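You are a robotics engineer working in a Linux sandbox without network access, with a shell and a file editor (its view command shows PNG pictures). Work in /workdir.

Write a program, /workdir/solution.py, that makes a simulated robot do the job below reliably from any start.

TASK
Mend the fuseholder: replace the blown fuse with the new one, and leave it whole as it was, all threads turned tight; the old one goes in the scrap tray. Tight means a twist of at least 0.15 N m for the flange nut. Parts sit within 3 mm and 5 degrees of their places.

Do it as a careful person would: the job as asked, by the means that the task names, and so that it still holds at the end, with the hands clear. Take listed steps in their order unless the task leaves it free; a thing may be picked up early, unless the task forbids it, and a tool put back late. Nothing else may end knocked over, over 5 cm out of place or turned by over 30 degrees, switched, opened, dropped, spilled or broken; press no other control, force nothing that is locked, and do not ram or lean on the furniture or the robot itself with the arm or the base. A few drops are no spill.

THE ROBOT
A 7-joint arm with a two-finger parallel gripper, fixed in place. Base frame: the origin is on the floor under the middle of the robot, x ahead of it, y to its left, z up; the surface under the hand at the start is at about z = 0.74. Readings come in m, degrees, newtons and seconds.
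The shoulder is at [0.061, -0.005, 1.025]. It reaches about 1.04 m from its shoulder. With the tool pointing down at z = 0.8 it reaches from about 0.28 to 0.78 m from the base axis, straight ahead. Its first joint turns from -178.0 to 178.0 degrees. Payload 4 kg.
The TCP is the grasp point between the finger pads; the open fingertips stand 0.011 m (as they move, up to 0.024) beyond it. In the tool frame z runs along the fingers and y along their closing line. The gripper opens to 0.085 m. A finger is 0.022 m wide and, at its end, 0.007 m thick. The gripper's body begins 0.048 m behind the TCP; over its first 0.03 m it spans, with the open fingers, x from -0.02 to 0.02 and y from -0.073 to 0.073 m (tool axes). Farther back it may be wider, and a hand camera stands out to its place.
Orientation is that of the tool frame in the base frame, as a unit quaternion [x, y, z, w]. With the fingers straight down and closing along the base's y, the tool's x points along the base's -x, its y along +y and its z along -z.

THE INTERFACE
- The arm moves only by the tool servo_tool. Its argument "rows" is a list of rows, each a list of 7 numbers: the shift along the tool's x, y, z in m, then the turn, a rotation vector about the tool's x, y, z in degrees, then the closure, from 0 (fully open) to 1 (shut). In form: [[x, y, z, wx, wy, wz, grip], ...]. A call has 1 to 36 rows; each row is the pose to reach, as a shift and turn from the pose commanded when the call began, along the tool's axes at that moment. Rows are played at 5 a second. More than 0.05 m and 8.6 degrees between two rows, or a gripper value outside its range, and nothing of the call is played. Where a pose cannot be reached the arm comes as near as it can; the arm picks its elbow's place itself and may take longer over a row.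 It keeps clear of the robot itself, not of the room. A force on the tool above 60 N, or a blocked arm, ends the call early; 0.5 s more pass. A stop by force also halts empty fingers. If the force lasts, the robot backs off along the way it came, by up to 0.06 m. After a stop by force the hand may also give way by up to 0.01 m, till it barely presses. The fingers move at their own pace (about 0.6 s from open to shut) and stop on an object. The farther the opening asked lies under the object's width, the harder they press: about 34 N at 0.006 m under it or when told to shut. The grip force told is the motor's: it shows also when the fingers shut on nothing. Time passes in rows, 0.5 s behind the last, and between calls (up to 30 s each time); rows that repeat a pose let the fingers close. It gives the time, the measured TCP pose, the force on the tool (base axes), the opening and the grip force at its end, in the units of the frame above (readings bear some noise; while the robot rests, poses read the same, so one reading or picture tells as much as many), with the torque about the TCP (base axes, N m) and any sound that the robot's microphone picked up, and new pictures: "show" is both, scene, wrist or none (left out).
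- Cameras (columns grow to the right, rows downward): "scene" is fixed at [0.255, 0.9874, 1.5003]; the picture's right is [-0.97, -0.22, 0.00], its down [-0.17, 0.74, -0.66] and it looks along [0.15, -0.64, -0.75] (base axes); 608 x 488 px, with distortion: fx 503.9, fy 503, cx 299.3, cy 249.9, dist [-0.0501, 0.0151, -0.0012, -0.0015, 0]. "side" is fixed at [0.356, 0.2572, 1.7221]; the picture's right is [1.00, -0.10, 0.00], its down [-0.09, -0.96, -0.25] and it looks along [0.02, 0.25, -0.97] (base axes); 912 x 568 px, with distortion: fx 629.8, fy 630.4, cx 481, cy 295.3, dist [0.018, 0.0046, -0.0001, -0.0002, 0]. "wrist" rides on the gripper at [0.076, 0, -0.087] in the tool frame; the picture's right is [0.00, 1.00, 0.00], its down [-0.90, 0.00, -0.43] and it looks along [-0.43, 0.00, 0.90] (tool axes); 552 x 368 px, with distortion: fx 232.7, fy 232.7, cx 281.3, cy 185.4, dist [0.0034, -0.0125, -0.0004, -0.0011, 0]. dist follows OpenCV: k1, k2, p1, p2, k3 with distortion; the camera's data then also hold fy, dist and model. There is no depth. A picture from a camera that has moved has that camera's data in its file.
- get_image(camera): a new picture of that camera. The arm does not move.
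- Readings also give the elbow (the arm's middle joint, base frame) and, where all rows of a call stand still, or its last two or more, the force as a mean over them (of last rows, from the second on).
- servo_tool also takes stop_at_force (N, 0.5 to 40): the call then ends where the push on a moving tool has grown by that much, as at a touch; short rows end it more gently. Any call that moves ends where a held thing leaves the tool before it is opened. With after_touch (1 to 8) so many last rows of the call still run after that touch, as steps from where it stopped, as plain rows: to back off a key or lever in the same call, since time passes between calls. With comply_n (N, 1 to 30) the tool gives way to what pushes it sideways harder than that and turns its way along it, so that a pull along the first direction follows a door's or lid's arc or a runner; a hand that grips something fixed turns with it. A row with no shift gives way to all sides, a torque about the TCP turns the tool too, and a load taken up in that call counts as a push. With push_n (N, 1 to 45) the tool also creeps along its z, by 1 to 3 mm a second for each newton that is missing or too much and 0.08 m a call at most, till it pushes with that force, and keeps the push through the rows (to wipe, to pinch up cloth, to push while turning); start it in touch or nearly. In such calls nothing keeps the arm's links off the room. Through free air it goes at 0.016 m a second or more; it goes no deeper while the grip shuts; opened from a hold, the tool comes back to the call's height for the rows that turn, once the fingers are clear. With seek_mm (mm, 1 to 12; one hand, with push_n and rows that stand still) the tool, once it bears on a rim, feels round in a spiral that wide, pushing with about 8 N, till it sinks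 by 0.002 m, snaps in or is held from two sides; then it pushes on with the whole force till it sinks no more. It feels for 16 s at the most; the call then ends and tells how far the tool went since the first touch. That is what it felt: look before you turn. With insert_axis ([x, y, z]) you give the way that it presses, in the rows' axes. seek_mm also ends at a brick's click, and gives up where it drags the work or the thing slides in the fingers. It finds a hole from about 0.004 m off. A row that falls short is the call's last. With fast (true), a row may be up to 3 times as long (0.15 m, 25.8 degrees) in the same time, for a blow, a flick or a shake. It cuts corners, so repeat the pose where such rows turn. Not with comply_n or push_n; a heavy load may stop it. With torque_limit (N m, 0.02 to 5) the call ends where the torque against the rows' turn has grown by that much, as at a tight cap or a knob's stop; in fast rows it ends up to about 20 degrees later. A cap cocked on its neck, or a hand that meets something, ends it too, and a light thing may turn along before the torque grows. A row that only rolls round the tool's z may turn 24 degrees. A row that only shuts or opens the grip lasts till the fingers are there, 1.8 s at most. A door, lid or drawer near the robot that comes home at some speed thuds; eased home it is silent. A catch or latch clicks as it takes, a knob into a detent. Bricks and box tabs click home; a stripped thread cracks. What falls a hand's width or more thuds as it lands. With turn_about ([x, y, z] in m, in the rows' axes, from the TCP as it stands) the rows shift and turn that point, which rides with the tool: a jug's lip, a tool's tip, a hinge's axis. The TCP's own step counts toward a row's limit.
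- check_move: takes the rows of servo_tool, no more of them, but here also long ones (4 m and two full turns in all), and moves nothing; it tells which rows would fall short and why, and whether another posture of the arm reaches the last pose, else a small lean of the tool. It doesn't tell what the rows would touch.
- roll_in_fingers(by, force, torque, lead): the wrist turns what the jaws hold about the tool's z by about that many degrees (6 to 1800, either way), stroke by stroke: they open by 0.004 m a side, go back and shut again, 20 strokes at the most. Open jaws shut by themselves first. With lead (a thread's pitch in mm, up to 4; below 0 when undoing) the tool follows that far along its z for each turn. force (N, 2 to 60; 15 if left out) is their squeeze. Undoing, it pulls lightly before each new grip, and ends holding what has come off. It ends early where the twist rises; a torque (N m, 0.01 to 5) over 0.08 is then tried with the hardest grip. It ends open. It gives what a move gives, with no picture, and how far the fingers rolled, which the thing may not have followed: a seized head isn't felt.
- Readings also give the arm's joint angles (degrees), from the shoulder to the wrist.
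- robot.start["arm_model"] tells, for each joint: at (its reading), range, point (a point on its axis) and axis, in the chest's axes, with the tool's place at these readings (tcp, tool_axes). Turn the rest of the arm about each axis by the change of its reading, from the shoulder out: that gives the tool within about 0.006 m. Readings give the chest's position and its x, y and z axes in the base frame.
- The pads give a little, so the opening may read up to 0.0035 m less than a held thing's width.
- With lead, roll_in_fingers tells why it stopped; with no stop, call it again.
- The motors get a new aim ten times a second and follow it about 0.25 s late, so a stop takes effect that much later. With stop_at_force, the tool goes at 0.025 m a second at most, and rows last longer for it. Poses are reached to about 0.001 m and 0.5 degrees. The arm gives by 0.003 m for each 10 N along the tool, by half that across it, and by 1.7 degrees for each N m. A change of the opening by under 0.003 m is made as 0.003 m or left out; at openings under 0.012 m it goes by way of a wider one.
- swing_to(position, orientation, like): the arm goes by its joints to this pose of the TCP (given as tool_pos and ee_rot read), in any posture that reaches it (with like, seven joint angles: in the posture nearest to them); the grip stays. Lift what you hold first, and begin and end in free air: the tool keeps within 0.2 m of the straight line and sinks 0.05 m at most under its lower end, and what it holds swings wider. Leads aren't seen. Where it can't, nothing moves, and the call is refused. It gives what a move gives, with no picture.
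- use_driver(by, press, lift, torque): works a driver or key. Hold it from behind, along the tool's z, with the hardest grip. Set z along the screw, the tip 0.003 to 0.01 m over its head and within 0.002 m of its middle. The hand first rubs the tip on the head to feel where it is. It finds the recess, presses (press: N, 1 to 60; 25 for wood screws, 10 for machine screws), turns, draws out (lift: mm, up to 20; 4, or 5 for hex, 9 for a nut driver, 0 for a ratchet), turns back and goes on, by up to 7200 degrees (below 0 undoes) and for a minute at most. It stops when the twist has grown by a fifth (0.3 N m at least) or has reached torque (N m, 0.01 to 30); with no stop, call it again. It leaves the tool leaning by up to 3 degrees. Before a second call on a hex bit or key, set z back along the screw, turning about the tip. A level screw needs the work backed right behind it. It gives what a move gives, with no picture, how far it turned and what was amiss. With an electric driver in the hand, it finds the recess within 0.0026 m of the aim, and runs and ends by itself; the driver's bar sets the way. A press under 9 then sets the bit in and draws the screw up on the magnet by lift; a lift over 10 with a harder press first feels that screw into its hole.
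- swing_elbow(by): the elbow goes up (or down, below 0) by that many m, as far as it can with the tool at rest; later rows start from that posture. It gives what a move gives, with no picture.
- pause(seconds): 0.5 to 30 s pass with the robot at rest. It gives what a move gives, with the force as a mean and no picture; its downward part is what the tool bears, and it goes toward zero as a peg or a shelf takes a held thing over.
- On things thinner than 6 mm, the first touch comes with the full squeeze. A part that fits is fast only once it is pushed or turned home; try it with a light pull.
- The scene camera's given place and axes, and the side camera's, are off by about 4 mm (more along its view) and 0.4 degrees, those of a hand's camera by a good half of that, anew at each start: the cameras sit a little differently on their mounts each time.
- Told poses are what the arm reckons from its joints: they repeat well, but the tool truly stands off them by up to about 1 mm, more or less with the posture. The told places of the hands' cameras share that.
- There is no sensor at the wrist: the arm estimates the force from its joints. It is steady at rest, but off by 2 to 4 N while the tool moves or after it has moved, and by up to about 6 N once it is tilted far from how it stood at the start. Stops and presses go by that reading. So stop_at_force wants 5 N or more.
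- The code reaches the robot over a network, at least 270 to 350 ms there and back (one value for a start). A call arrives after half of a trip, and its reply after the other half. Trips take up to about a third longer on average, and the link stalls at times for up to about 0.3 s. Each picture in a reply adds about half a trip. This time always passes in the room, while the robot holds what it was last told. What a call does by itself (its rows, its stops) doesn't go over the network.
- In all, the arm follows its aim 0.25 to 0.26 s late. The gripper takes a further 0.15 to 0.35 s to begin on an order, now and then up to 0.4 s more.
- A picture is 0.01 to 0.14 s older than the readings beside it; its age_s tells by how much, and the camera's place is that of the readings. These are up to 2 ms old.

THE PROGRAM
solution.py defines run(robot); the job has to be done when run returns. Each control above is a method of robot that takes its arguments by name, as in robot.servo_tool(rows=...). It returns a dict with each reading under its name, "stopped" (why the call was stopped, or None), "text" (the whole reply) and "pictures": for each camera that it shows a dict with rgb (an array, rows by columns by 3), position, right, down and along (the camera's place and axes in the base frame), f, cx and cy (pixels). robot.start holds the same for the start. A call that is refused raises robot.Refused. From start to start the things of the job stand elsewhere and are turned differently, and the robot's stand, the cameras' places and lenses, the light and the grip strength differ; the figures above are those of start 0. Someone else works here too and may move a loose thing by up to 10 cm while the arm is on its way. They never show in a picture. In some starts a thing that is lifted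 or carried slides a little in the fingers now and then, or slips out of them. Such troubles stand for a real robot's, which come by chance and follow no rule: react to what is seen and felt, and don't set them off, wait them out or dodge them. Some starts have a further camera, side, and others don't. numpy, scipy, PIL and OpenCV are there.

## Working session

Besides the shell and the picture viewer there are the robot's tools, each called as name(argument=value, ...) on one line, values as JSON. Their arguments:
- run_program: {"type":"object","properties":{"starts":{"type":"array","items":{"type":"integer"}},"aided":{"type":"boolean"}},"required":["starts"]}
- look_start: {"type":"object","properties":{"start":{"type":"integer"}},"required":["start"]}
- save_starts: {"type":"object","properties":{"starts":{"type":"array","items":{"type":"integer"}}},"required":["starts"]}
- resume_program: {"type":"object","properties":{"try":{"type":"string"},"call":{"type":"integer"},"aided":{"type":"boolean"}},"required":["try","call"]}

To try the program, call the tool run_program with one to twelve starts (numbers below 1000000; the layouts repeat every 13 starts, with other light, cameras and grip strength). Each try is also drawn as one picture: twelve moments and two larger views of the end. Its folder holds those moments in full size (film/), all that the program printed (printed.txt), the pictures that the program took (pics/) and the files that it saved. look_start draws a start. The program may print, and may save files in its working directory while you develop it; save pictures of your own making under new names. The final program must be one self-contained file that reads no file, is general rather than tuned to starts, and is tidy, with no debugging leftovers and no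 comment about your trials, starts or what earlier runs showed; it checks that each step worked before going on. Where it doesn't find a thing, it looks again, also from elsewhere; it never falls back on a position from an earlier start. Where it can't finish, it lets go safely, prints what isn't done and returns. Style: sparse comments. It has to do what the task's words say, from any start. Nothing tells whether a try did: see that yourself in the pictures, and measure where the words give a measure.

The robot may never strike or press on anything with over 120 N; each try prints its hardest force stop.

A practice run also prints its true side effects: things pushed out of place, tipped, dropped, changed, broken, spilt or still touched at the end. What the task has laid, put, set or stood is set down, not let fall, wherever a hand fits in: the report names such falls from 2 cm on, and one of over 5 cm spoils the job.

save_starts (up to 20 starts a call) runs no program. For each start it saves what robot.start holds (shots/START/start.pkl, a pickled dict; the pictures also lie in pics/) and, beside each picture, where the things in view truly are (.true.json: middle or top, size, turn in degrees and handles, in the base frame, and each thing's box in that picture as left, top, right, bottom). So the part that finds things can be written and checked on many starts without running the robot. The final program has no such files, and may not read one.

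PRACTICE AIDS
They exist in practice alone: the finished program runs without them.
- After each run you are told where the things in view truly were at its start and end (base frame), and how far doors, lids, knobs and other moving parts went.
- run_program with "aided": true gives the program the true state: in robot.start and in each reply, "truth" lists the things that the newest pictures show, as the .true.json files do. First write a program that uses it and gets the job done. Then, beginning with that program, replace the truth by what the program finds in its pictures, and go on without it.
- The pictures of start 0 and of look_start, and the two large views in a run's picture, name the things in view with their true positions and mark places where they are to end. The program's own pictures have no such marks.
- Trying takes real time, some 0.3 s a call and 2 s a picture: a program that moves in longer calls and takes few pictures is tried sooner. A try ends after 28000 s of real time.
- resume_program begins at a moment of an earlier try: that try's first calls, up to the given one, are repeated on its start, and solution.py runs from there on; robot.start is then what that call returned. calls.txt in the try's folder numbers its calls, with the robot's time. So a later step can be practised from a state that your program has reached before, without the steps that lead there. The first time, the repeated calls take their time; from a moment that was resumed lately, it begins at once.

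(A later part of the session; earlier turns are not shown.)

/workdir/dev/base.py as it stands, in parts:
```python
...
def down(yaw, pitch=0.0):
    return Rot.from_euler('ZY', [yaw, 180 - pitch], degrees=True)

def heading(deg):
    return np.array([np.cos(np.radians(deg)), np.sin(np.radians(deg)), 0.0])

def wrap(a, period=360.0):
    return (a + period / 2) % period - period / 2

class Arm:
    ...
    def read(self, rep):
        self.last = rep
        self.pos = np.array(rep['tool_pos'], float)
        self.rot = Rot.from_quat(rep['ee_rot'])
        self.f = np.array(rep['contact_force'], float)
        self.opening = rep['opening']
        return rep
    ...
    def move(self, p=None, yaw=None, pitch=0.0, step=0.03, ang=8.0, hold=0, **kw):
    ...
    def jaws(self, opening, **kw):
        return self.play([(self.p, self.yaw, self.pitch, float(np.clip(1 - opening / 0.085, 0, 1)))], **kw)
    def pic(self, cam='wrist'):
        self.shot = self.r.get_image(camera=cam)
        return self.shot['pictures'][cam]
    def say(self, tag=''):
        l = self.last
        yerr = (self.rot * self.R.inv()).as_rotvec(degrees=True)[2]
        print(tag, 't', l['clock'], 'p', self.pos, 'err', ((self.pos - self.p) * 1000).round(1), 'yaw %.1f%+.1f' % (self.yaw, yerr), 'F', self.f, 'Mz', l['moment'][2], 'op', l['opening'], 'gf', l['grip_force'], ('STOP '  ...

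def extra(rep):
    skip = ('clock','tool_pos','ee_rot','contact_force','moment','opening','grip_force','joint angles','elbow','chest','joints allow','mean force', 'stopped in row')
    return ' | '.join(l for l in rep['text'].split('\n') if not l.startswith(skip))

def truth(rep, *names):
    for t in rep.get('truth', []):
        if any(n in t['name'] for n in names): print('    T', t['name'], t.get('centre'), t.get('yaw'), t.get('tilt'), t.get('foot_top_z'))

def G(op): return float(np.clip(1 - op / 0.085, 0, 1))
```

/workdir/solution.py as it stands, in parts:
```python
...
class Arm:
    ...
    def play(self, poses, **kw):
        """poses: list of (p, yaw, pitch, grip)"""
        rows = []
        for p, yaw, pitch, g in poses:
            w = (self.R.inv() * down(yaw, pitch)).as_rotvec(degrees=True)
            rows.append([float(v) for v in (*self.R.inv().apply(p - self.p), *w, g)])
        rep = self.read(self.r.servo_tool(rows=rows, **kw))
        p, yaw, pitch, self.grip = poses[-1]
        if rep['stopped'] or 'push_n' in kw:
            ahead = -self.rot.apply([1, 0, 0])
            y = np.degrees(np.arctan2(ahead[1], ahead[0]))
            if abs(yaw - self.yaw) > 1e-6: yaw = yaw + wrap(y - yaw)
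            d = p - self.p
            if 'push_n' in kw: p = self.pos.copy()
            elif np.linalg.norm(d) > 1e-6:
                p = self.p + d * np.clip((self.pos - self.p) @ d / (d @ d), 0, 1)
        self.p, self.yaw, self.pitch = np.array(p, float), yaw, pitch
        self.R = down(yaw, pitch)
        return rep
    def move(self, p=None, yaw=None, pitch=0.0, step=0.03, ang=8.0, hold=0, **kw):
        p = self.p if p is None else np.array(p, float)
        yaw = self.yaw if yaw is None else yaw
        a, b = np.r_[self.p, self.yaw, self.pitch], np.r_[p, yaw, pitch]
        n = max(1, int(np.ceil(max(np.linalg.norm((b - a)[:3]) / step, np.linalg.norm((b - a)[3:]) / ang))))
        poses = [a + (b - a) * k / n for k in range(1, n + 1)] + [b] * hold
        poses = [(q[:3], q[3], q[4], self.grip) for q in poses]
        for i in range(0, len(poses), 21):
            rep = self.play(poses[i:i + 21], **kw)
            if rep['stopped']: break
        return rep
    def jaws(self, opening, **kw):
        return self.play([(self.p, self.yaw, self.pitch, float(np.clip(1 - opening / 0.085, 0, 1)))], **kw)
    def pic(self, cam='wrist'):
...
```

resume_program(try="010_start0", call=296, aided=true)

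```text
start 0: the program ran to its end; ended at 570 s after 35 calls; force stops 0; side effects: fu blown is still touched; picture: runs/011_start0/film.png
truly, at the start (base frame, m): new fuse middle [0.316, 0.624, 0.747], turned -154.0 degrees; flange nut middle [0.413, 0.485, 0.784], turned -45.0 degrees; flange nut middle [0.457, 0.441, 0.784], turned -45.0 degrees; amber cover middle [0.435, 0.463, 0.783], turned -45.0 degrees; blown fuse middle [0.435, 0.463, 0.781], turned -45.0 degrees; scrap tray top [0.588, 0.244, 0.744], turned -36.0 degrees; nut driver middle [0.661, 0.371, 0.807], turned -45.0 degrees; scrap tray middle [0.588, 0.244, 0.751], turned -36.0 degrees
truly, at the end (base frame, m): new fuse middle [0.316, 0.624, 0.747], turned -154.0 degrees; flange nut middle [0.413, 0.485, 0.784], turned 120.0 degrees; flange nut middle [0.457, 0.441, 0.784], turned -45.0 degrees; amber cover middle [0.35, 0.378, 0.758], turned -45.0 degrees; blown fuse middle [0.435, 0.463, 0.781], turned -45.0 degrees; scrap tray top [0.588, 0.244, 0.744], turned -36.0 degrees; nut driver middle [0.661, 0.371, 0.807], turned -45.0 degrees; scrap tray middle [0.588, 0.244, 0.751], turned -36.0 degrees; leaflet middle [0.684, 0.691, 0.873], turned -60.0 degrees
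grip t 512.3 p [0.4089 0.4855 0.809 ] err [ 0.  -0.3  0.2] yaw -15.0-0.2 F [-0.5  0.2 -0.8] Mz 0.05 op 0.0111 gf 33.7  
   turn (-0.005, 0.8088, 9) t 514.7 p [0.4126 0.4888 0.8088] err [ 0.2 -0.5  0. ] yaw -75.0-0.2 F [ 0.5  1.1 -0.6] Mz -0.06 op 0.0111 gf 33.9  
      NUT [117.0]
grip t 520.6 p [0.409  0.4858 0.8084] err [ 0.1  0.  -0.4] yaw -15.0+0.1 F [ 1.   1.6 -1.6] Mz 0.05 op 0.0111 gf 33.5  
   turn (-0.005, 0.8088, 9) t 523.0 p [0.4129 0.4891 0.8086] err [ 0.5 -0.2 -0.2] yaw -75.0-0.2 F [1.8 0.2 0.7] Mz -0.07 op 0.0111 gf 34.3  
      NUT [117.0]
grip t 528.4 p [0.4087 0.4857 0.8085] err [-0.2 -0.1 -0.3] yaw -15.0-0.1 F [2.1 0.  0.2] Mz -0.08 op 0.0111 gf 33.6  
   turn (-0.005, 0.8088, 4) t 529.9 p [0.4126 0.4893 0.8085] err [ 0.2 -0.  -0.3] yaw -75.0-0.3 F [ 0.8  0.  -0.1] Mz 0.11 op 0.0111 gf 33.8  
      NUT [117.0]
grip t 535.9 p [0.4089 0.4857 0.8092] err [ 0.  -0.1  0.4] yaw -15.0-0.1 F [1.  3.  0.6] Mz -0.08 op 0.0111 gf 33.7  
   turn (-0.005, 0.8088, 4) t 537.4 p [0.4126 0.4891 0.8091] err [ 0.2 -0.2  0.3] yaw -75.0-0.3 F [ 0.8  1.1 -0.1] Mz 0.07 op 0.0111 gf 33.9  
      NUT [117.0]
grip t 543.2 p [0.4115 0.4852 0.8076] err [-0.3  0.2  0.1] yaw -15.0-0.1 F [-1.9  1.1  0.9] Mz -0.03 op 0.0111 gf 34.1  
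   turn (-0.002, 0.8075, 9) t 545.6 p [0.4134 0.4859 0.8078] err [ 0.2 -0.5  0.3] yaw -75.0-0.0 F [ 0.9 -1.  -0.8] Mz -0.08 op 0.0111 gf 33.5  
      NUT [117.0]
grip t 551.4 p [0.4116 0.4852 0.8078] err [-0.2  0.2  0.3] yaw -15.0-0.2 F [0.  1.5 0.2] Mz -0.13 op 0.0111 gf 34.1  
   turn (-0.002, 0.8075, 4) t 552.9 p [0.4135 0.4859 0.8079] err [ 0.3 -0.5  0.4] yaw -75.0-0.2 F [-0.6 -0.3  2.2] Mz 0.03 op 0.0111 gf 34.0  
      NUT [117.0]
roll t 563.4 p [0.4137 0.4844 0.8088] err [ 0.  -0.1  0. ] yaw -35.0-24.7 F [ 0.4 -0.2 -0.6] Mz 0.04 op 0.0164 gf 0.0  fingers rolled: 25.0 | strokes: 1
      NUT [116.0]
roll t 569.6 p [0.4117 0.4859 0.8087] err [-2.   1.4 -0.1] yaw -35.0-50.2 F [-1.2  3.1  0.3] Mz 0.07 op 0.0172 gf 0.1  fingers rolled: 25.0 | strokes: 1
      NUT [120.0]
```

```bash
cd /workdir; d=$(ls -d runs/* | tail -1); cut -c1-200 $d/printed.txt | head -8; tail -1 $d/calls.txt
```

```text
grip t 512.3 p [0.4089 0.4855 0.809 ] err [ 0.  -0.3  0.2] yaw -15.0-0.2 F [-0.5  0.2 -0.8] Mz 0.05 op 0.0111 gf 33.7  
   turn (-0.005, 0.8088, 9) t 514.7 p [0.4126 0.4888 0.8088] err [ 0.2 -0.5  0. ] yaw -75.0-0.2 F [ 0.5  1.1 -0.6] Mz -0.06 op 0.0111 gf 33.9  
      NUT [117.0]
grip t 520.6 p [0.409  0.4858 0.8084] err [ 0.1  0.  -0.4] yaw -15.0+0.1 F [ 1.   1.6 -1.6] Mz 0.05 op 0.0111 gf 33.5  
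   turn (-0.005, 0.8088, 9) t 523.0 p [0.4129 0.4891 0.8086] err [ 0.5 -0.2 -0.2] yaw -75.0-0.2 F [1.8 0.2 0.7] Mz -0.07 op 0.0111 gf 34.3  
      NUT [117.0]
grip t 528.4 p [0.4087 0.4857 0.8085] err [-0.2 -0.1 -0.3] yaw -15.0-0.1 F [2.1 0.  0.2] Mz -0.08 op 0.0111 gf 33.6  
   turn (-0.005, 0.8088, 4) t 529.9 p [0.4126 0.4893 0.8085] err [ 0.2 -0.  -0.3] yaw -75.0-0.3 F [ 0.8  0.  -0.1] Mz 0.11 op 0.0111 gf 33.8  
331 569.9 s get_image
```

```bash
cd /workdir; cat dev/base.py > solution.py; cat >> solution.py <<'EOF'

def run(robot):
    a = Arm(robot)
    S = np.array([0.4137, 0.4845, 0]); D = np.array([0.6615, 0.3705, 0])
    def nut():
        a.pic()
        print('      NUT', [(t['name'][:6], t['centre'], t['yaw'], t['tilt']) for t in a.shot['truth'] if ('flange' in t['name'] and t['centre'][0] < 0.43) or 'driver' in t['name']])
    a.move(S + 0.92*Z, -75); a.jaws(0.06)
    a.move(D + 0.92*Z, -75); a.say()
    a.move(D + 0.85*Z, -75, step=0.01); a.say()
    a.jaws(0); a.say('grip')
    a.move(D + 0.92*Z, -75, step=0.01); a.say(); nut()
    a.move(S + 0.92*Z, -75); a.say(); nut()
    a.move(S + 0.897*Z, -75); a.say(); nut()
    a.read(robot.use_driver(by=30, press=10, lift=9, torque=0.1)); a.say('drive'); nut()
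EOF
```

```text
(no output)
```

resume_program(try="010_start0", call=296, aided=true)

```text
start 0: the program ran to its end; ended at 548 s after 13 calls; force stops 0; side effects: fu driver is still touched; picture: runs/012_start0/film.png
truly, at the start (base frame, m): new fuse middle [0.316, 0.624, 0.747], turned -154.0 degrees; flange nut middle [0.413, 0.485, 0.784], turned -45.0 degrees; flange nut middle [0.457, 0.441, 0.784], turned -45.0 degrees; amber cover middle [0.435, 0.463, 0.783], turned -45.0 degrees; blown fuse middle [0.435, 0.463, 0.781], turned -45.0 degrees; scrap tray top [0.588, 0.244, 0.744], turned -36.0 degrees; nut driver middle [0.661, 0.371, 0.807], turned -45.0 degrees; scrap tray middle [0.588, 0.244, 0.751], turned -36.0 degrees
truly, at the end (base frame, m): new fuse middle [0.316, 0.624, 0.747], turned -154.0 degrees; flange nut middle [0.457, 0.441, 0.784], turned -45.0 degrees; amber cover middle [0.35, 0.378, 0.758], turned -45.0 degrees; blown fuse middle [0.435, 0.463, 0.781], turned -45.0 degrees; scrap tray top [0.588, 0.244, 0.744], turned -36.0 degrees; nut driver middle [0.413, 0.484, 0.839], turned -71.0 degrees; scrap tray middle [0.588, 0.244, 0.751], turned -36.0 degrees; leaflet middle [0.684, 0.691, 0.873], turned -60.0 degrees
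 t 517.0 p [0.662  0.3703 0.9196] err [ 0.5 -0.2 -0.4] yaw -75.0+0.1 F [ 0.1  0.1 -0.3] Mz 0.02 op 0.0609 gf 0.1  
 t 519.4 p [0.6621 0.3704 0.8503] err [ 0.6 -0.1  0.3] yaw -75.0+0.2 F [1.5 0.4 0. ] Mz 0.05 op 0.0609 gf 0.0  
grip t 520.8 p [0.6619 0.3704 0.8499] err [ 0.4 -0.1 -0.1] yaw -75.0+0.2 F [1.1 0.3 0.1] Mz 0.02 op 0.0296 gf 33.4  
 t 523.3 p [0.6618 0.3705 0.9207] err [0.3 0.  0.7] yaw -75.0+0.2 F [ 0.9  0.3 -0.4] Mz -0.09 op 0.0296 gf 34.0  
      NUT [('nut dr', [0.661, 0.371, 0.877], -45.0, 0)]
 t 526.9 p [0.4139 0.4837 0.9204] err [ 0.2 -0.8  0.4] yaw -75.0+0.1 F [ 0.4  0.1 -2. ] Mz 0.15 op 0.0296 gf 33.7  
      NUT [('flange', [0.413, 0.485, 0.784], 117.0, 0), ('nut dr', [0.413, 0.485, 0.877], -45.0, 0)]
 t 528.3 p [0.4138 0.4842 0.8975] err [ 0.1 -0.3  0.5] yaw -75.0+0.1 F [ 0.   0.6 -1.4] Mz 0.08 op 0.0296 gf 33.9  
      NUT [('flange', [0.413, 0.485, 0.784], 117.0, 0), ('nut dr', [0.413, 0.484, 0.855], -45.0, 0)]
drive t 547.3 p [0.4131 0.4837 0.8816] err [ -0.6  -0.8 -15.4] yaw -75.0-26.1 F [ 0.4  0.8 -0.3] Mz 0.11 op 0.0292 gf 34.2 STOP the twist has grown turned: 5.0 | stopped: the twist has grown
      NUT [('nut dr', [0.413, 0.484, 0.839], -71.0, 0)]
```

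```bash
cd /workdir; cat dev/base.py > solution.py; cat >> solution.py <<'EOF'

def run(robot):
    a = Arm(robot)
    def nut():
        a.pic()
        print('      NUT', [(t['name'][:6], t['centre'][2], t['yaw']) for t in a.shot['truth'] if ('flange' in t['name'] and t['centre'][0] < 0.43) or 'driver' in t['name']])
    p = a.p.copy(); y0 = a.yaw
    def peek():
        y = a.yaw
        a.move(p, y + 3); a.move(p + 0.03*Z, y + 3, step=0.01); nut(); a.move(p, y + 3, step=0.005); a.say('back')
    peek()
    for k in range(1, 25):
        a.move(p, y0 - 2.5*k); print('%.1f' % a.yaw, 'lag %.2f' % (a.rot * a.R.inv()).as_rotvec(degrees=True)[2], 'Mz', a.last['moment'][2], a.opening, extra(a.last))
        if k % 6 == 0: peek()
        if a.last['moment'][2] > 1.0: break
EOF
```

```text
(no output)
```

resume_program(try="012_start0", call=309, aided=true)

```text
start 0: the program ran to its end; ended at 577 s after 25 calls; force stops 0; side effects: fu driver is still touched; picture: runs/013_start0/film.png
truly, at the start (base frame, m): new fuse middle [0.316, 0.624, 0.747], turned -154.0 degrees; flange nut middle [0.413, 0.485, 0.784], turned -45.0 degrees; flange nut middle [0.457, 0.441, 0.784], turned -45.0 degrees; amber cover middle [0.435, 0.463, 0.783], turned -45.0 degrees; blown fuse middle [0.435, 0.463, 0.781], turned -45.0 degrees; scrap tray top [0.588, 0.244, 0.744], turned -36.0 degrees; nut driver middle [0.661, 0.371, 0.807], turned -45.0 degrees; scrap tray middle [0.588, 0.244, 0.751], turned -36.0 degrees
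truly, at the end (base frame, m): new fuse middle [0.316, 0.624, 0.747], turned -154.0 degrees; flange nut middle [0.457, 0.441, 0.784], turned -45.0 degrees; amber cover middle [0.35, 0.378, 0.758], turned -45.0 degrees; blown fuse middle [0.435, 0.463, 0.781], turned -45.0 degrees; scrap tray top [0.588, 0.244, 0.744], turned -36.0 degrees; nut driver middle [0.413, 0.485, 0.839], turned -101.0 degrees; scrap tray middle [0.588, 0.244, 0.751], turned -36.0 degrees; leaflet middle [0.684, 0.691, 0.873], turned -60.0 degrees
      NUT [('flange', 0.784, 113.0), ('nut dr', 0.869, -68.0)]
back t 553.0 p [0.4135 0.4845 0.8818] err [0.4 0.8 0.3] yaw -98.1+0.3 F [1.1 1.9 0.6] Mz 0.16 op 0.0292 gf 33.9  
-103.6 lag -0.03 Mz 0.18 0.0292 
-106.1 lag 0.59 Mz 0.46 0.0292 
-108.6 lag 0.96 Mz 0.57 0.0296 
-111.1 lag 1.01 Mz 0.58 0.0296 
-113.6 lag 0.78 Mz 0.66 0.0296 
-116.1 lag 0.70 Mz 0.66 0.0296 
      NUT [('flange', 0.784, 103.0), ('nut dr', 0.868, -83.0)]
back t 564.3 p [0.4136 0.4844 0.8819] err [0.5 0.7 0.4] yaw -113.1-0.1 F [ 2.1  1.5 -0.7] Mz 0.14 op 0.0296 gf 33.5  
-118.6 lag 1.29 Mz 0.69 0.0296 
-121.1 lag 0.61 Mz 0.77 0.0296 
-123.6 lag 1.00 Mz 0.63 0.0296 
-126.1 lag 0.79 Mz 0.78 0.0296 
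-128.6 lag 1.08 Mz 0.78 0.0296 
-131.1 lag 1.02 Mz 0.88 0.0296 
      NUT [('flange', 0.784, 89.0), ('nut dr', 0.869, -97.0)]
back t 575.9 p [0.4124 0.4837 0.8817] err [-0.7  0.   0.2] yaw -128.1+0.3 F [1.3 1.6 0.5] Mz 0.12 op 0.0296 gf 34.0  
-133.6 lag 1.67 Mz 1.03 0.0296
```

```bash
cd /workdir
cat >> dev/base.py <<'EOF'

def twist(a, pivot, seq, **kw):
    """seq: (yaw, z, grip) about a vertical axis through pivot."""
    off = a.R.inv().apply(np.r_[pivot[:2] - a.p[:2], 0])
    rows = [[0.0, 0.0, float(a.p[2] - z), 0.0, 0.0, float(a.yaw - y), float(g)] for y, z, g in seq]
    rep = a.read(a.r.servo_tool(rows=rows, turn_about=[float(v) for v in off], **kw))
    a.yaw, z, a.grip = seq[-1]
    a.R = down(a.yaw)
    a.p = np.r_[(np.r_[pivot[:2], 0] - a.R.apply(off))[:2], z]
    return rep

def strokes(a, S, y0, y1, z, dz, n):
    m = int(np.ceil(abs(y1 - y0) / 23))
    one = lambda z: ([(y0, z, 1.0)] + [(y, z + dz, 1.0) for y in np.linspace(y0, y1, m + 1)[1:]] + [(y1, z + dz, 1.0), (y1, z + dz, G(0.016))]
                     + [(y, z + dz, G(0.016)) for y in np.linspace(y1, y0, m + 1)[1:]] + [(y0, z + dz, G(0.016))])
    per = 36 // len(one(z))
    while n > 0:
        seq = []
        for k in range(min(per, n)):
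            seq += one(z); z += dz
        n -= per
        twist(a, S, seq); a.say('strokes')
EOF
cat dev/base.py > solution.py; cat >> solution.py <<'EOF'

def run(robot):
    a = Arm(robot)
    T = {}
    for t in robot.start['truth']:
        if 'centre' in t or t['name'] not in T: T.setdefault(t['name'], []).append(t)
    c = lambda t: np.r_[t.get('centre', t.get('top'))[:2], 0]
    H = np.mean([c(t) for k in ('flange nut', 'amber cover') for t in T[k]], 0)
    psi = T['amber cover'][0]['yaw']; U = heading(psi); V = heading(psi + 90)
    def snap(tag, *names):
        a.pic(); print('PIC', tag, a.shot['clock']); truth(a.shot, *names)
    def put(P, yaw, z0, z1):
        a.move(P + z0*Z, yaw); a.move(P + z1*Z, yaw, step=0.004, stop_at_force=6); a.say('put')
    a.move(H - 0.15*V + 0.99*Z, psi); snap('survey')
    a.move(H - 0.05*V + 0.90*Z, psi - 90); snap('board')
    a.move(H - 0.02*V + 0.88*Z, psi - 180); snap('board')
    a.move(H + 0.87*Z, psi); snap('board')
    a.jaws(0.06); a.move(H + 0.797*Z, psi, step=0.015); a.jaws(0); snap('cover gripped')
    a.move(H + 0.81*Z, psi, step=0.004); a.move(H + 0.835*Z, psi); snap('cover held')
    P = H - 0.115*V
    a.move(P + 0.835*Z); put(P, psi, 0.78, 0.765); a.jaws(0.06); a.move(P + 0.85*Z); snap('cover down', 'cover')
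    a.jaws(0.016)
    a.move(H + 0.84*Z); snap('open holder')
    for s in (-1, 1):
        S = H + s*0.031*U
        a.move(S + s*0.005*heading(psi - 30) + 0.83*Z, psi - 30)
        a.move(np.r_[a.p[:2], 0.8088], step=0.007)
        strokes(a, S, psi - 30, psi + 30, 0.8088, 0.0001, 15); snap('short done', 'flange')
        a.move(S + 0.8138*Z); twist(a, S, [(y, 0.8138, a.grip) for y in np.linspace(psi - 30, psi - 150, 7)])
        strokes(a, S, psi - 150, psi + 30, 0.8138, 0.0, 7); snap('long done', 'flange')
        z = 0.8138
        for k in range(4):
            twist(a, S, [(a.yaw, z, 1.0)] + [(y, z + 0.0005, 1.0) for y in np.linspace(psi - 150, psi + 30, 9)[1:]]); a.say('turn')
            z0 = a.pos[2]
            a.move(S + (z + 0.005)*Z); a.say('pull')
            if a.pos[2] - z0 > 0.003: break
            a.move(S + z*Z); twist(a, S, [(a.yaw, z, G(0.016))] + [(y, z, G(0.016)) for y in np.linspace(psi + 30, psi - 150, 9)[1:]])
        a.move(S + 0.825*Z); snap('nut held', 'flange')
        Q = H + s*0.085*U - 0.036*V
        a.move(Q + 0.825*Z, psi); put(Q, psi, 0.79, 0.775); snap('nut put'); a.jaws(0.03); a.move(Q + 0.81*Z); snap('nut down', 'flange')
        a.move(Q + 0.83*Z); a.jaws(0.016)
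    a.move(H + 0.83*Z); a.jaws(0.04); snap('no nuts')
    a.move(H + 0.803*Z, step=0.007); a.say(); a.jaws(0); a.say('fuse'); snap('old gripped')
    a.move(H + 0.825*Z, step=0.004); a.say(); snap('old held', 'blown')
    a.move(H + 0.84*Z)
    t = T['scrap tray'][0]; P = c(t)
    a.move(P + 0.84*Z, t['yaw']); snap('over tray')
    put(P, t['yaw'], 0.78, 0.76); a.jaws(0.034); a.move(P + 0.86*Z); snap('in tray', 'blown')
    a.move(H + 0.86*Z, psi); a.move(H + 0.83*Z); snap('empty holder'); a.move(H + 0.86*Z)
    t = T['new fuse'][0]; P = c(t); az = np.degrees(np.arctan2(P[1], P[0]))
    y = az - 110 + wrap(t['yaw'] - az + 110, 180)
    a.jaws(0.045); a.move(P + 0.86*Z, y); snap('new fuse', 'new'); a.move(P + 0.81*Z, y); snap('new fuse', 'new')
    a.move(P + 0.767*Z, step=0.01); a.jaws(0); a.say('new'); snap('new gripped')
    a.move(P + 0.83*Z); snap('new held', 'new')
    a.move(H + 0.83*Z, psi); snap('new over', 'new')
EOF
```

```text
(no output)
```

run_program(starts=[0], aided=true)

```text
start 0: the program crashed; ended at 3 s after 2 calls; force stops 0; side effects: none; picture: runs/014_start0/film.png
truly, at the start (base frame, m): new fuse middle [0.316, 0.624, 0.747], turned -154.0 degrees; flange nut middle [0.413, 0.485, 0.784], turned -45.0 degrees; flange nut middle [0.457, 0.441, 0.784], turned -45.0 degrees; amber cover middle [0.435, 0.463, 0.783], turned -45.0 degrees; blown fuse middle [0.435, 0.463, 0.781], turned -45.0 degrees; scrap tray top [0.588, 0.244, 0.744], turned -36.0 degrees; nut driver middle [0.661, 0.371, 0.807], turned -45.0 degrees; scrap tray middle [0.588, 0.244, 0.751], turned -36.0 degrees
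truly, at the end (base frame, m): new fuse middle [0.316, 0.624, 0.747], turned -154.0 degrees; flange nut middle [0.413, 0.485, 0.784], turned -45.0 degrees; flange nut middle [0.457, 0.441, 0.784], turned -45.0 degrees; amber cover middle [0.435, 0.463, 0.783], turned -45.0 degrees; blown fuse middle [0.435, 0.463, 0.781], turned -45.0 degrees; scrap tray top [0.588, 0.244, 0.744], turned -36.0 degrees; nut driver middle [0.661, 0.371, 0.807], turned -45.0 degrees; scrap tray middle [0.588, 0.244, 0.751], turned -36.0 degrees
Traceback (most recent call last):
  File "solution.py", line 118, in run
    a.move(H - 0.15*V + 0.99*Z, psi); snap('survey')
                                      ~~~~^^^^^^^^^^
  File "solution.py", line 115, in snap
    a.pic(); print('PIC', tag, a.shot['clock']); truth(a.shot, *names)
                               ~~~~~~^^^^^^^^^
KeyError: 'clock'
```

```bash
cd /workdir; d=$(ls -d runs/* | tail -1); cut -c1-150 $d/printed.txt | grep -v ^strokes | head -48; grep ^strokes $d/printed.txt | head -7 | cut -c1-120;  tail -1 $d/calls.txt
```

```text
Traceback (most recent call last):
  File "solution.py", line 118, in run
    a.move(H - 0.15*V + 0.99*Z, psi); snap('survey')
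                                      ~~~~^^^^^^^^^^
  File "solution.py", line 115, in snap
    a.pic(); print('PIC', tag, a.shot['clock']); truth(a.shot, *names)
                               ~~~~~~^^^^^^^^^
KeyError: 'clock'
2 2.4 s get_image
```

```bash
cd /workdir; python3 - <<'EOF'
s=open('solution.py').read()
s=s.replace("a.pic(); print('PIC', tag, a.shot['clock']); truth(a.shot, *names)",
"""pic = a.pic(); snap.n = getattr(snap, 'n', 0) + 1; print('PIC', snap.n, tag, a.last['clock']); truth(a.shot, *names)
        pickle.dump(dict(pic=pic, pos=a.pos, quat=a.rot.as_quat(), opening=a.opening, truth=a.shot.get('truth'), yaw=a.yaw), open('s%02d_%s.pkl' % (snap.n, tag.replace(' ', '_')), 'wb'))""")
open('solution.py','w').write(s)
EOF
```

```text
(no output)
```

run_program(starts=[0], aided=true)

```text
start 0: the program ran to its end; ended at 209 s after 119 calls; force stops 0; side effects: none; picture: runs/015_start0/film.png
truly, at the start (base frame, m): new fuse middle [0.316, 0.624, 0.747], turned -154.0 degrees; flange nut middle [0.413, 0.485, 0.784], turned -45.0 degrees; flange nut middle [0.457, 0.441, 0.784], turned -45.0 degrees; amber cover middle [0.435, 0.463, 0.783], turned -45.0 degrees; blown fuse middle [0.435, 0.463, 0.781], turned -45.0 degrees; scrap tray top [0.588, 0.244, 0.744], turned -36.0 degrees; nut driver middle [0.661, 0.371, 0.807], turned -45.0 degrees; scrap tray middle [0.588, 0.244, 0.751], turned -36.0 degrees
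truly, at the end (base frame, m): new fuse middle [0.316, 0.624, 0.747], turned -154.0 degrees; flange nut middle [0.413, 0.485, 0.787], turned -79.0 degrees; flange nut middle [0.457, 0.441, 0.784], turned -45.0 degrees; amber cover middle [0.353, 0.382, 0.758], turned -45.0 degrees; blown fuse middle [0.435, 0.463, 0.781], turned -45.0 degrees; scrap tray top [0.588, 0.244, 0.744], turned -36.0 degrees; scrap tray middle [0.588, 0.244, 0.751], turned -36.0 degrees; nut driver middle [0.661, 0.371, 0.807], turned -45.0 degrees
trokes t 152.2 p [0.4451 0.5381 0.8128] err [-11.8  97.   -1. ] yaw -195.0-85.9 F [ 0.9 -0.5 -0.2] Mz 0.03 op 0.0 gf 27.0  out of reach, approached as far as the arm can: row 2 (row 2: joint 7 at its end (1 is at the shoulder); short by 0.0 m and 23.0 degrees)
PIC 15 long done 152.2
    T flange nut [0.413, 0.485, 0.787] -79.0 0 [0.781, 0.792]
    T flange nut [0.457, 0.441, 0.784] -45.0 0 [0.778, 0.789]
turn t 153.8 p [0.4451 0.5381 0.8128] err [-11.8  97.   -1.5] yaw -15.0+94.1 F [ 0.9 -0.5 -0.2] Mz 0.07 op 0.0 gf 27.4  out of reach, approached as far as the arm can: row 2 (row 2: joint 7 at its end (1 is at the shoulder); short by 0.001 m and 23.0 degrees)
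pull t 154.8 p [0.4447 0.538  0.8171] err [-12.2  96.9  -1.7] yaw -15.0+94.1 F [ 1.  -0.4 -0.3] Mz -0.06 op 0.0 gf 27.3  
PIC 16 nut held 155.8
    T flange nut [0.413, 0.485, 0.787] -79.0 0 [0.781, 0.792]
    T flange nut [0.457, 0.441, 0.784] -45.0 0 [0.778, 0.789]
put t 160.8 p [0.508  0.5556 0.7735] err [ 38.4 178.2  -1.5] yaw -45.0+94.2 F [1.  0.  0.7] Mz 0.06 op 0.0 gf 27.5  
PIC 17 nut put 160.8
PIC 18 nut down 163.9
    T flange nut [0.413, 0.485, 0.787] -79.0 0 [0.781, 0.792]
    T flange nut [0.457, 0.441, 0.784] -45.0 0 [0.778, 0.789]
PIC 19 no nuts 169.9
 t 172.0 p [0.425  0.5146 0.8011] err [-10.   51.6  -1.9] yaw -45.0+94.2 F [-0.2 -0.5  0.8] Mz 0.05 op 0.0399 gf 0.0  
fuse t 173.4 p [0.4248 0.5147 0.8012] err [-10.2  51.7  -1.8] yaw -45.0+94.3 F [-0.3 -0.6  0.8] Mz 0.03 op 0.0 gf 27.6  
PIC 20 old gripped 173.4
 t 175.8 p [0.4246 0.5146 0.8239] err [-10.4  51.6  -1.1] yaw -45.0+94.3 F [ 0.7  0.9 -0.9] Mz -0.14 op 0.0 gf 27.2  
PIC 21 old held 175.8
    T blown fuse [0.435, 0.463, 0.781] -45.0 0 [0.774, 0.788]
PIC 22 over tray 179.5
put t 183.8 p [0.5024 0.5779 0.7645] err [-85.6 333.9   0. ] yaw -36.0+88.7 F [-0.5 -1.  -0.4] Mz 0.09 op 0.0 gf 28.2 STOP stopped in row 6: the force on the tool changed by as much a 
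PIC 23 in tray 186.8
    T blown fuse [0.435, 0.463, 0.781] -45.0 0 [0.774, 0.788]
PIC 24 empty holder 191.5
PIC 25 new fuse 197.5
    T new fuse [0.316, 0.624, 0.747] -154.0 0 [0.74, 0.754]
PIC 26 new fuse 199.1
    T new fuse [0.316, 0.624, 0.747] -154.0 0 [0.74, 0.754]
new t 203.1 p [0.1175 0.3153 0.7636] err [-198.5 -308.7   -3.4] yaw 26.0+88.7 F [ 3.7 -4.1 33.7] Mz 0.17 op 0.0 gf 23.9  
PIC 27 new gripped 203.1
PIC 28 new held 205.0
    T new fuse [0.316, 0.624, 0.747] -154.0 0 [0.74, 0.754]
PIC 29 new over 208.0
    T new fuse [0.316, 0.624, 0.747] -154.0 0 [0.74, 0.754]
```

```bash
cd /workdir; d=$(ls -d runs/* | tail -1); cut -c1-150 $d/printed.txt | grep -v ^strokes | head -44; grep ^strokes $d/printed.txt | head -7 | cut -c1-120;  tail -1 $d/calls.txt
```

```text
PIC 1 survey 2.1
PIC 2 board 5.8
PIC 3 board 9.4
PIC 4 board 16.0
PIC 5 cover gripped 21.8
PIC 6 cover held 24.8
put t 29.7 p [0.3533 0.3819 0.7719] err [-0.4  0.2  0. ] yaw -45.0+0.1 F [-0.1 -1.1  1.4] Mz 0.12 op 0.0433 gf 33.6 STOP stopped in row 4: the force o
PIC 7 cover down 32.7
    T amber cover [0.353, 0.382, 0.758] -45.0 0 [0.74, 0.776]
PIC 8 open holder 36.3
PIC 9 short done 92.8
    T flange nut [0.413, 0.485, 0.786] 135.0 0 [0.781, 0.791]
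    T flange nut [0.457, 0.441, 0.784] -45.0 0 [0.778, 0.789]
PIC 10 long done 110.1
    T flange nut [0.413, 0.485, 0.787] -79.0 0 [0.781, 0.792]
    T flange nut [0.457, 0.441, 0.784] -45.0 0 [0.778, 0.789]
turn t 111.8 p [0.4139 0.4854 0.816 ] err [0.8 0.5 1.7] yaw -15.0+105.3 F [-0.1 -0.5  0.1] Mz 0.01 op 0.0 gf 26.1  out of reach, approached as far as 
pull t 112.8 p [0.414  0.4855 0.8198] err [0.9 0.6 1. ] yaw -15.0+105.3 F [-0.3 -0.1 -0.1] Mz -0.06 op 0.0 gf 26.0  
PIC 11 nut held 113.8
    T flange nut [0.413, 0.485, 0.787] -79.0 0 [0.781, 0.792]
    T flange nut [0.457, 0.441, 0.784] -45.0 0 [0.778, 0.789]
put t 119.1 p [0.4181 0.4206 0.779 ] err [ 68.7 -77.    0. ] yaw -45.0+105.3 F [-0.4 -0.7  0.4] Mz 0.11 op 0.0 gf 26.4 STOP stopped in row 4: the forc
PIC 12 nut put 119.1
PIC 13 nut down 122.1
    T flange nut [0.413, 0.485, 0.787] -79.0 0 [0.781, 0.792]
    T flange nut [0.457, 0.441, 0.784] -45.0 0 [0.778, 0.789]
PIC 14 short done 135.6
    T flange nut [0.413, 0.485, 0.787] -79.0 0 [0.781, 0.792]
    T flange nut [0.457, 0.441, 0.784] -45.0 0 [0.778, 0.789]
PIC 15 long done 152.2
    T flange nut [0.413, 0.485, 0.787] -79.0 0 [0.781, 0.792]
    T flange nut [0.457, 0.441, 0.784] -45.0 0 [0.778, 0.789]
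turn t 153.8 p [0.4451 0.5381 0.8128] err [-11.8  97.   -1.5] yaw -15.0+94.1 F [ 0.9 -0.5 -0.2] Mz 0.07 op 0.0 gf 27.4  out of reach, approached as fa
pull t 154.8 p [0.4447 0.538  0.8171] err [-12.2  96.9  -1.7] yaw -15.0+94.1 F [ 1.  -0.4 -0.3] Mz -0.06 op 0.0 gf 27.3  
PIC 16 nut held 155.8
    T flange nut [0.413, 0.485, 0.787] -79.0 0 [0.781, 0.792]
    T flange nut [0.457, 0.441, 0.784] -45.0 0 [0.778, 0.789]
put t 160.8 p [0.508  0.5556 0.7735] err [ 38.4 178.2  -1.5] yaw -45.0+94.2 F [1.  0.  0.7] Mz 0.06 op 0.0 gf 27.5  
PIC 17 nut put 160.8
PIC 18 nut down 163.9
    T flange nut [0.413, 0.485, 0.787] -79.0 0 [0.781, 0.792]
    T flange nut [0.457, 0.441, 0.784] -45.0 0 [0.778, 0.789]
PIC 19 no nuts 169.9
 t 172.0 p [0.425  0.5146 0.8011] err [-10.   51.6  -1.9] yaw -45.0+94.2 F [-0.2 -0.5  0.8] Mz 0.05 op 0.0399 gf 0.0  
strokes t 50.6 p [0.4116 0.4904 0.8097] err [-0.2  0.7  0.6] yaw -75.0-0.0 F [-0.1 -2.3 -0.5] Mz -0.02 op 0.016 gf 0.1  
strokes t 61.3 p [0.4113 0.4904 0.8097] err [-0.5  0.7  0.3] yaw -75.0-0.3 F [-0.8 -1.  -0.5] Mz 0.07 op 0.016 gf 0.1  
strokes t 72.0 p [0.4117 0.4902 0.8097] err [-0.1  0.5  0. ] yaw -75.0-0.0 F [ 1.  -0.1 -0.2] Mz -0.1 op 0.016 gf 0.2  
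strokes t 82.3 p [0.4112 0.4897 0.8099] err [-0.6 -0.  -0.1] yaw -75.0-0.0 F [-1.5 -0.3 -0.6] Mz 0.07 op 0.016 gf 0.0  
strokes t 92.8 p [0.4115 0.4897 0.8106] err [-0.3 -0.   0.3] yaw -75.0-0.0 F [-0.3  0.4 -1. ] Mz 0.06 op 0.016 gf 0.0  
strokes t 100.9 p [0.4138 0.4859 0.8161] err [0.7 1.  2.3] yaw -195.0+169.3 F [ 1.2 -0.4  0.9] Mz 0.0 op 0.0 gf 26.7 STO
strokes t 104.2 p [0.414  0.4854 0.816 ] err [0.9 0.5 2.2] yaw -195.0-74.7 F [ 0.3 -0.6  0.4] Mz 0.02 op 0.0 gf 26.4  ou
119 208.3 s get_image
```

```bash
cd /workdir
python3 - <<'EOF'
s=open('solution.py').read()
i=s.index("        strokes(a, S, psi - 30, psi + 30, 0.8088"); j=s.index("        a.move(S + 0.825*Z); snap('nut held'")
s=s[:i]+'''        strokes(a, S, psi - 30, psi + 30, 0.8088, 0.00014, 33); snap('short done', 'flange')
        z = 0.8135
        a.move(S + z*Z)
        for k in range(14):
            twist(a, S, [(a.yaw, z, 1.0)] + [(y, z + 0.0002, 1.0) for y in np.linspace(psi - 30, psi + 30, 4)[1:]]); a.say('turn')
            z0 = a.pos[2]
            a.move(S + (z + 0.005)*Z); a.say('pull')
            if a.pos[2] - z0 > 0.003: break
            a.move(S + z*Z); twist(a, S, [(a.yaw, z, G(0.016))] + [(y, z, G(0.016)) for y in np.linspace(psi + 30, psi - 30, 4)[1:]])
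'''+s[j:]
s=s.replace("    a.yaw, z, a.grip = seq[-1]\n","    if rep['stopped']:\n        a.say('twist stopped'); raise SystemExit\n    a.yaw, z, a.grip = seq[-1]\n")
s=s.replace("        p, yaw, pitch, self.grip = poses[-1]\n","        if 'out of reach' in rep['text']: print('SHORT', extra(rep))\n        p, yaw, pitch, self.grip = poses[-1]\n")
s=s.replace("        if rep['stopped'] or 'push_n' in kw:\n","        if np.linalg.norm(self.pos - p) > 0.006 and not rep['stopped']: p = self.pos.copy()\n        if rep['stopped'] or 'push_n' in kw:\n")
s=s.replace("a.move(H - 0.15*V + 0.99*Z, psi)","a.move(H - 0.15*V + 0.98*Z, psi)")
s=s.replace("a.move(H + 0.87*Z, psi); snap('board')","a.move(H - 0.02*V + 0.88*Z, psi); snap('board')")
s=s.replace("a.move(H - 0.02*V + 0.88*Z, psi - 180)","a.move(H - 0.04*V + 0.88*Z, psi - 180)")
s=s.replace("a.jaws(0.06); a.move(H + 0.797*Z","a.jaws(0.06); a.move(H + 0.84*Z); a.move(H + 0.797*Z")
s=s.replace("    T = {}\n    for t in robot.start['truth']:","    T = {}\n    for t in robot.start['truth']:")
open('solution.py','w').write(s)
EOF
```

```text
(no output)
```

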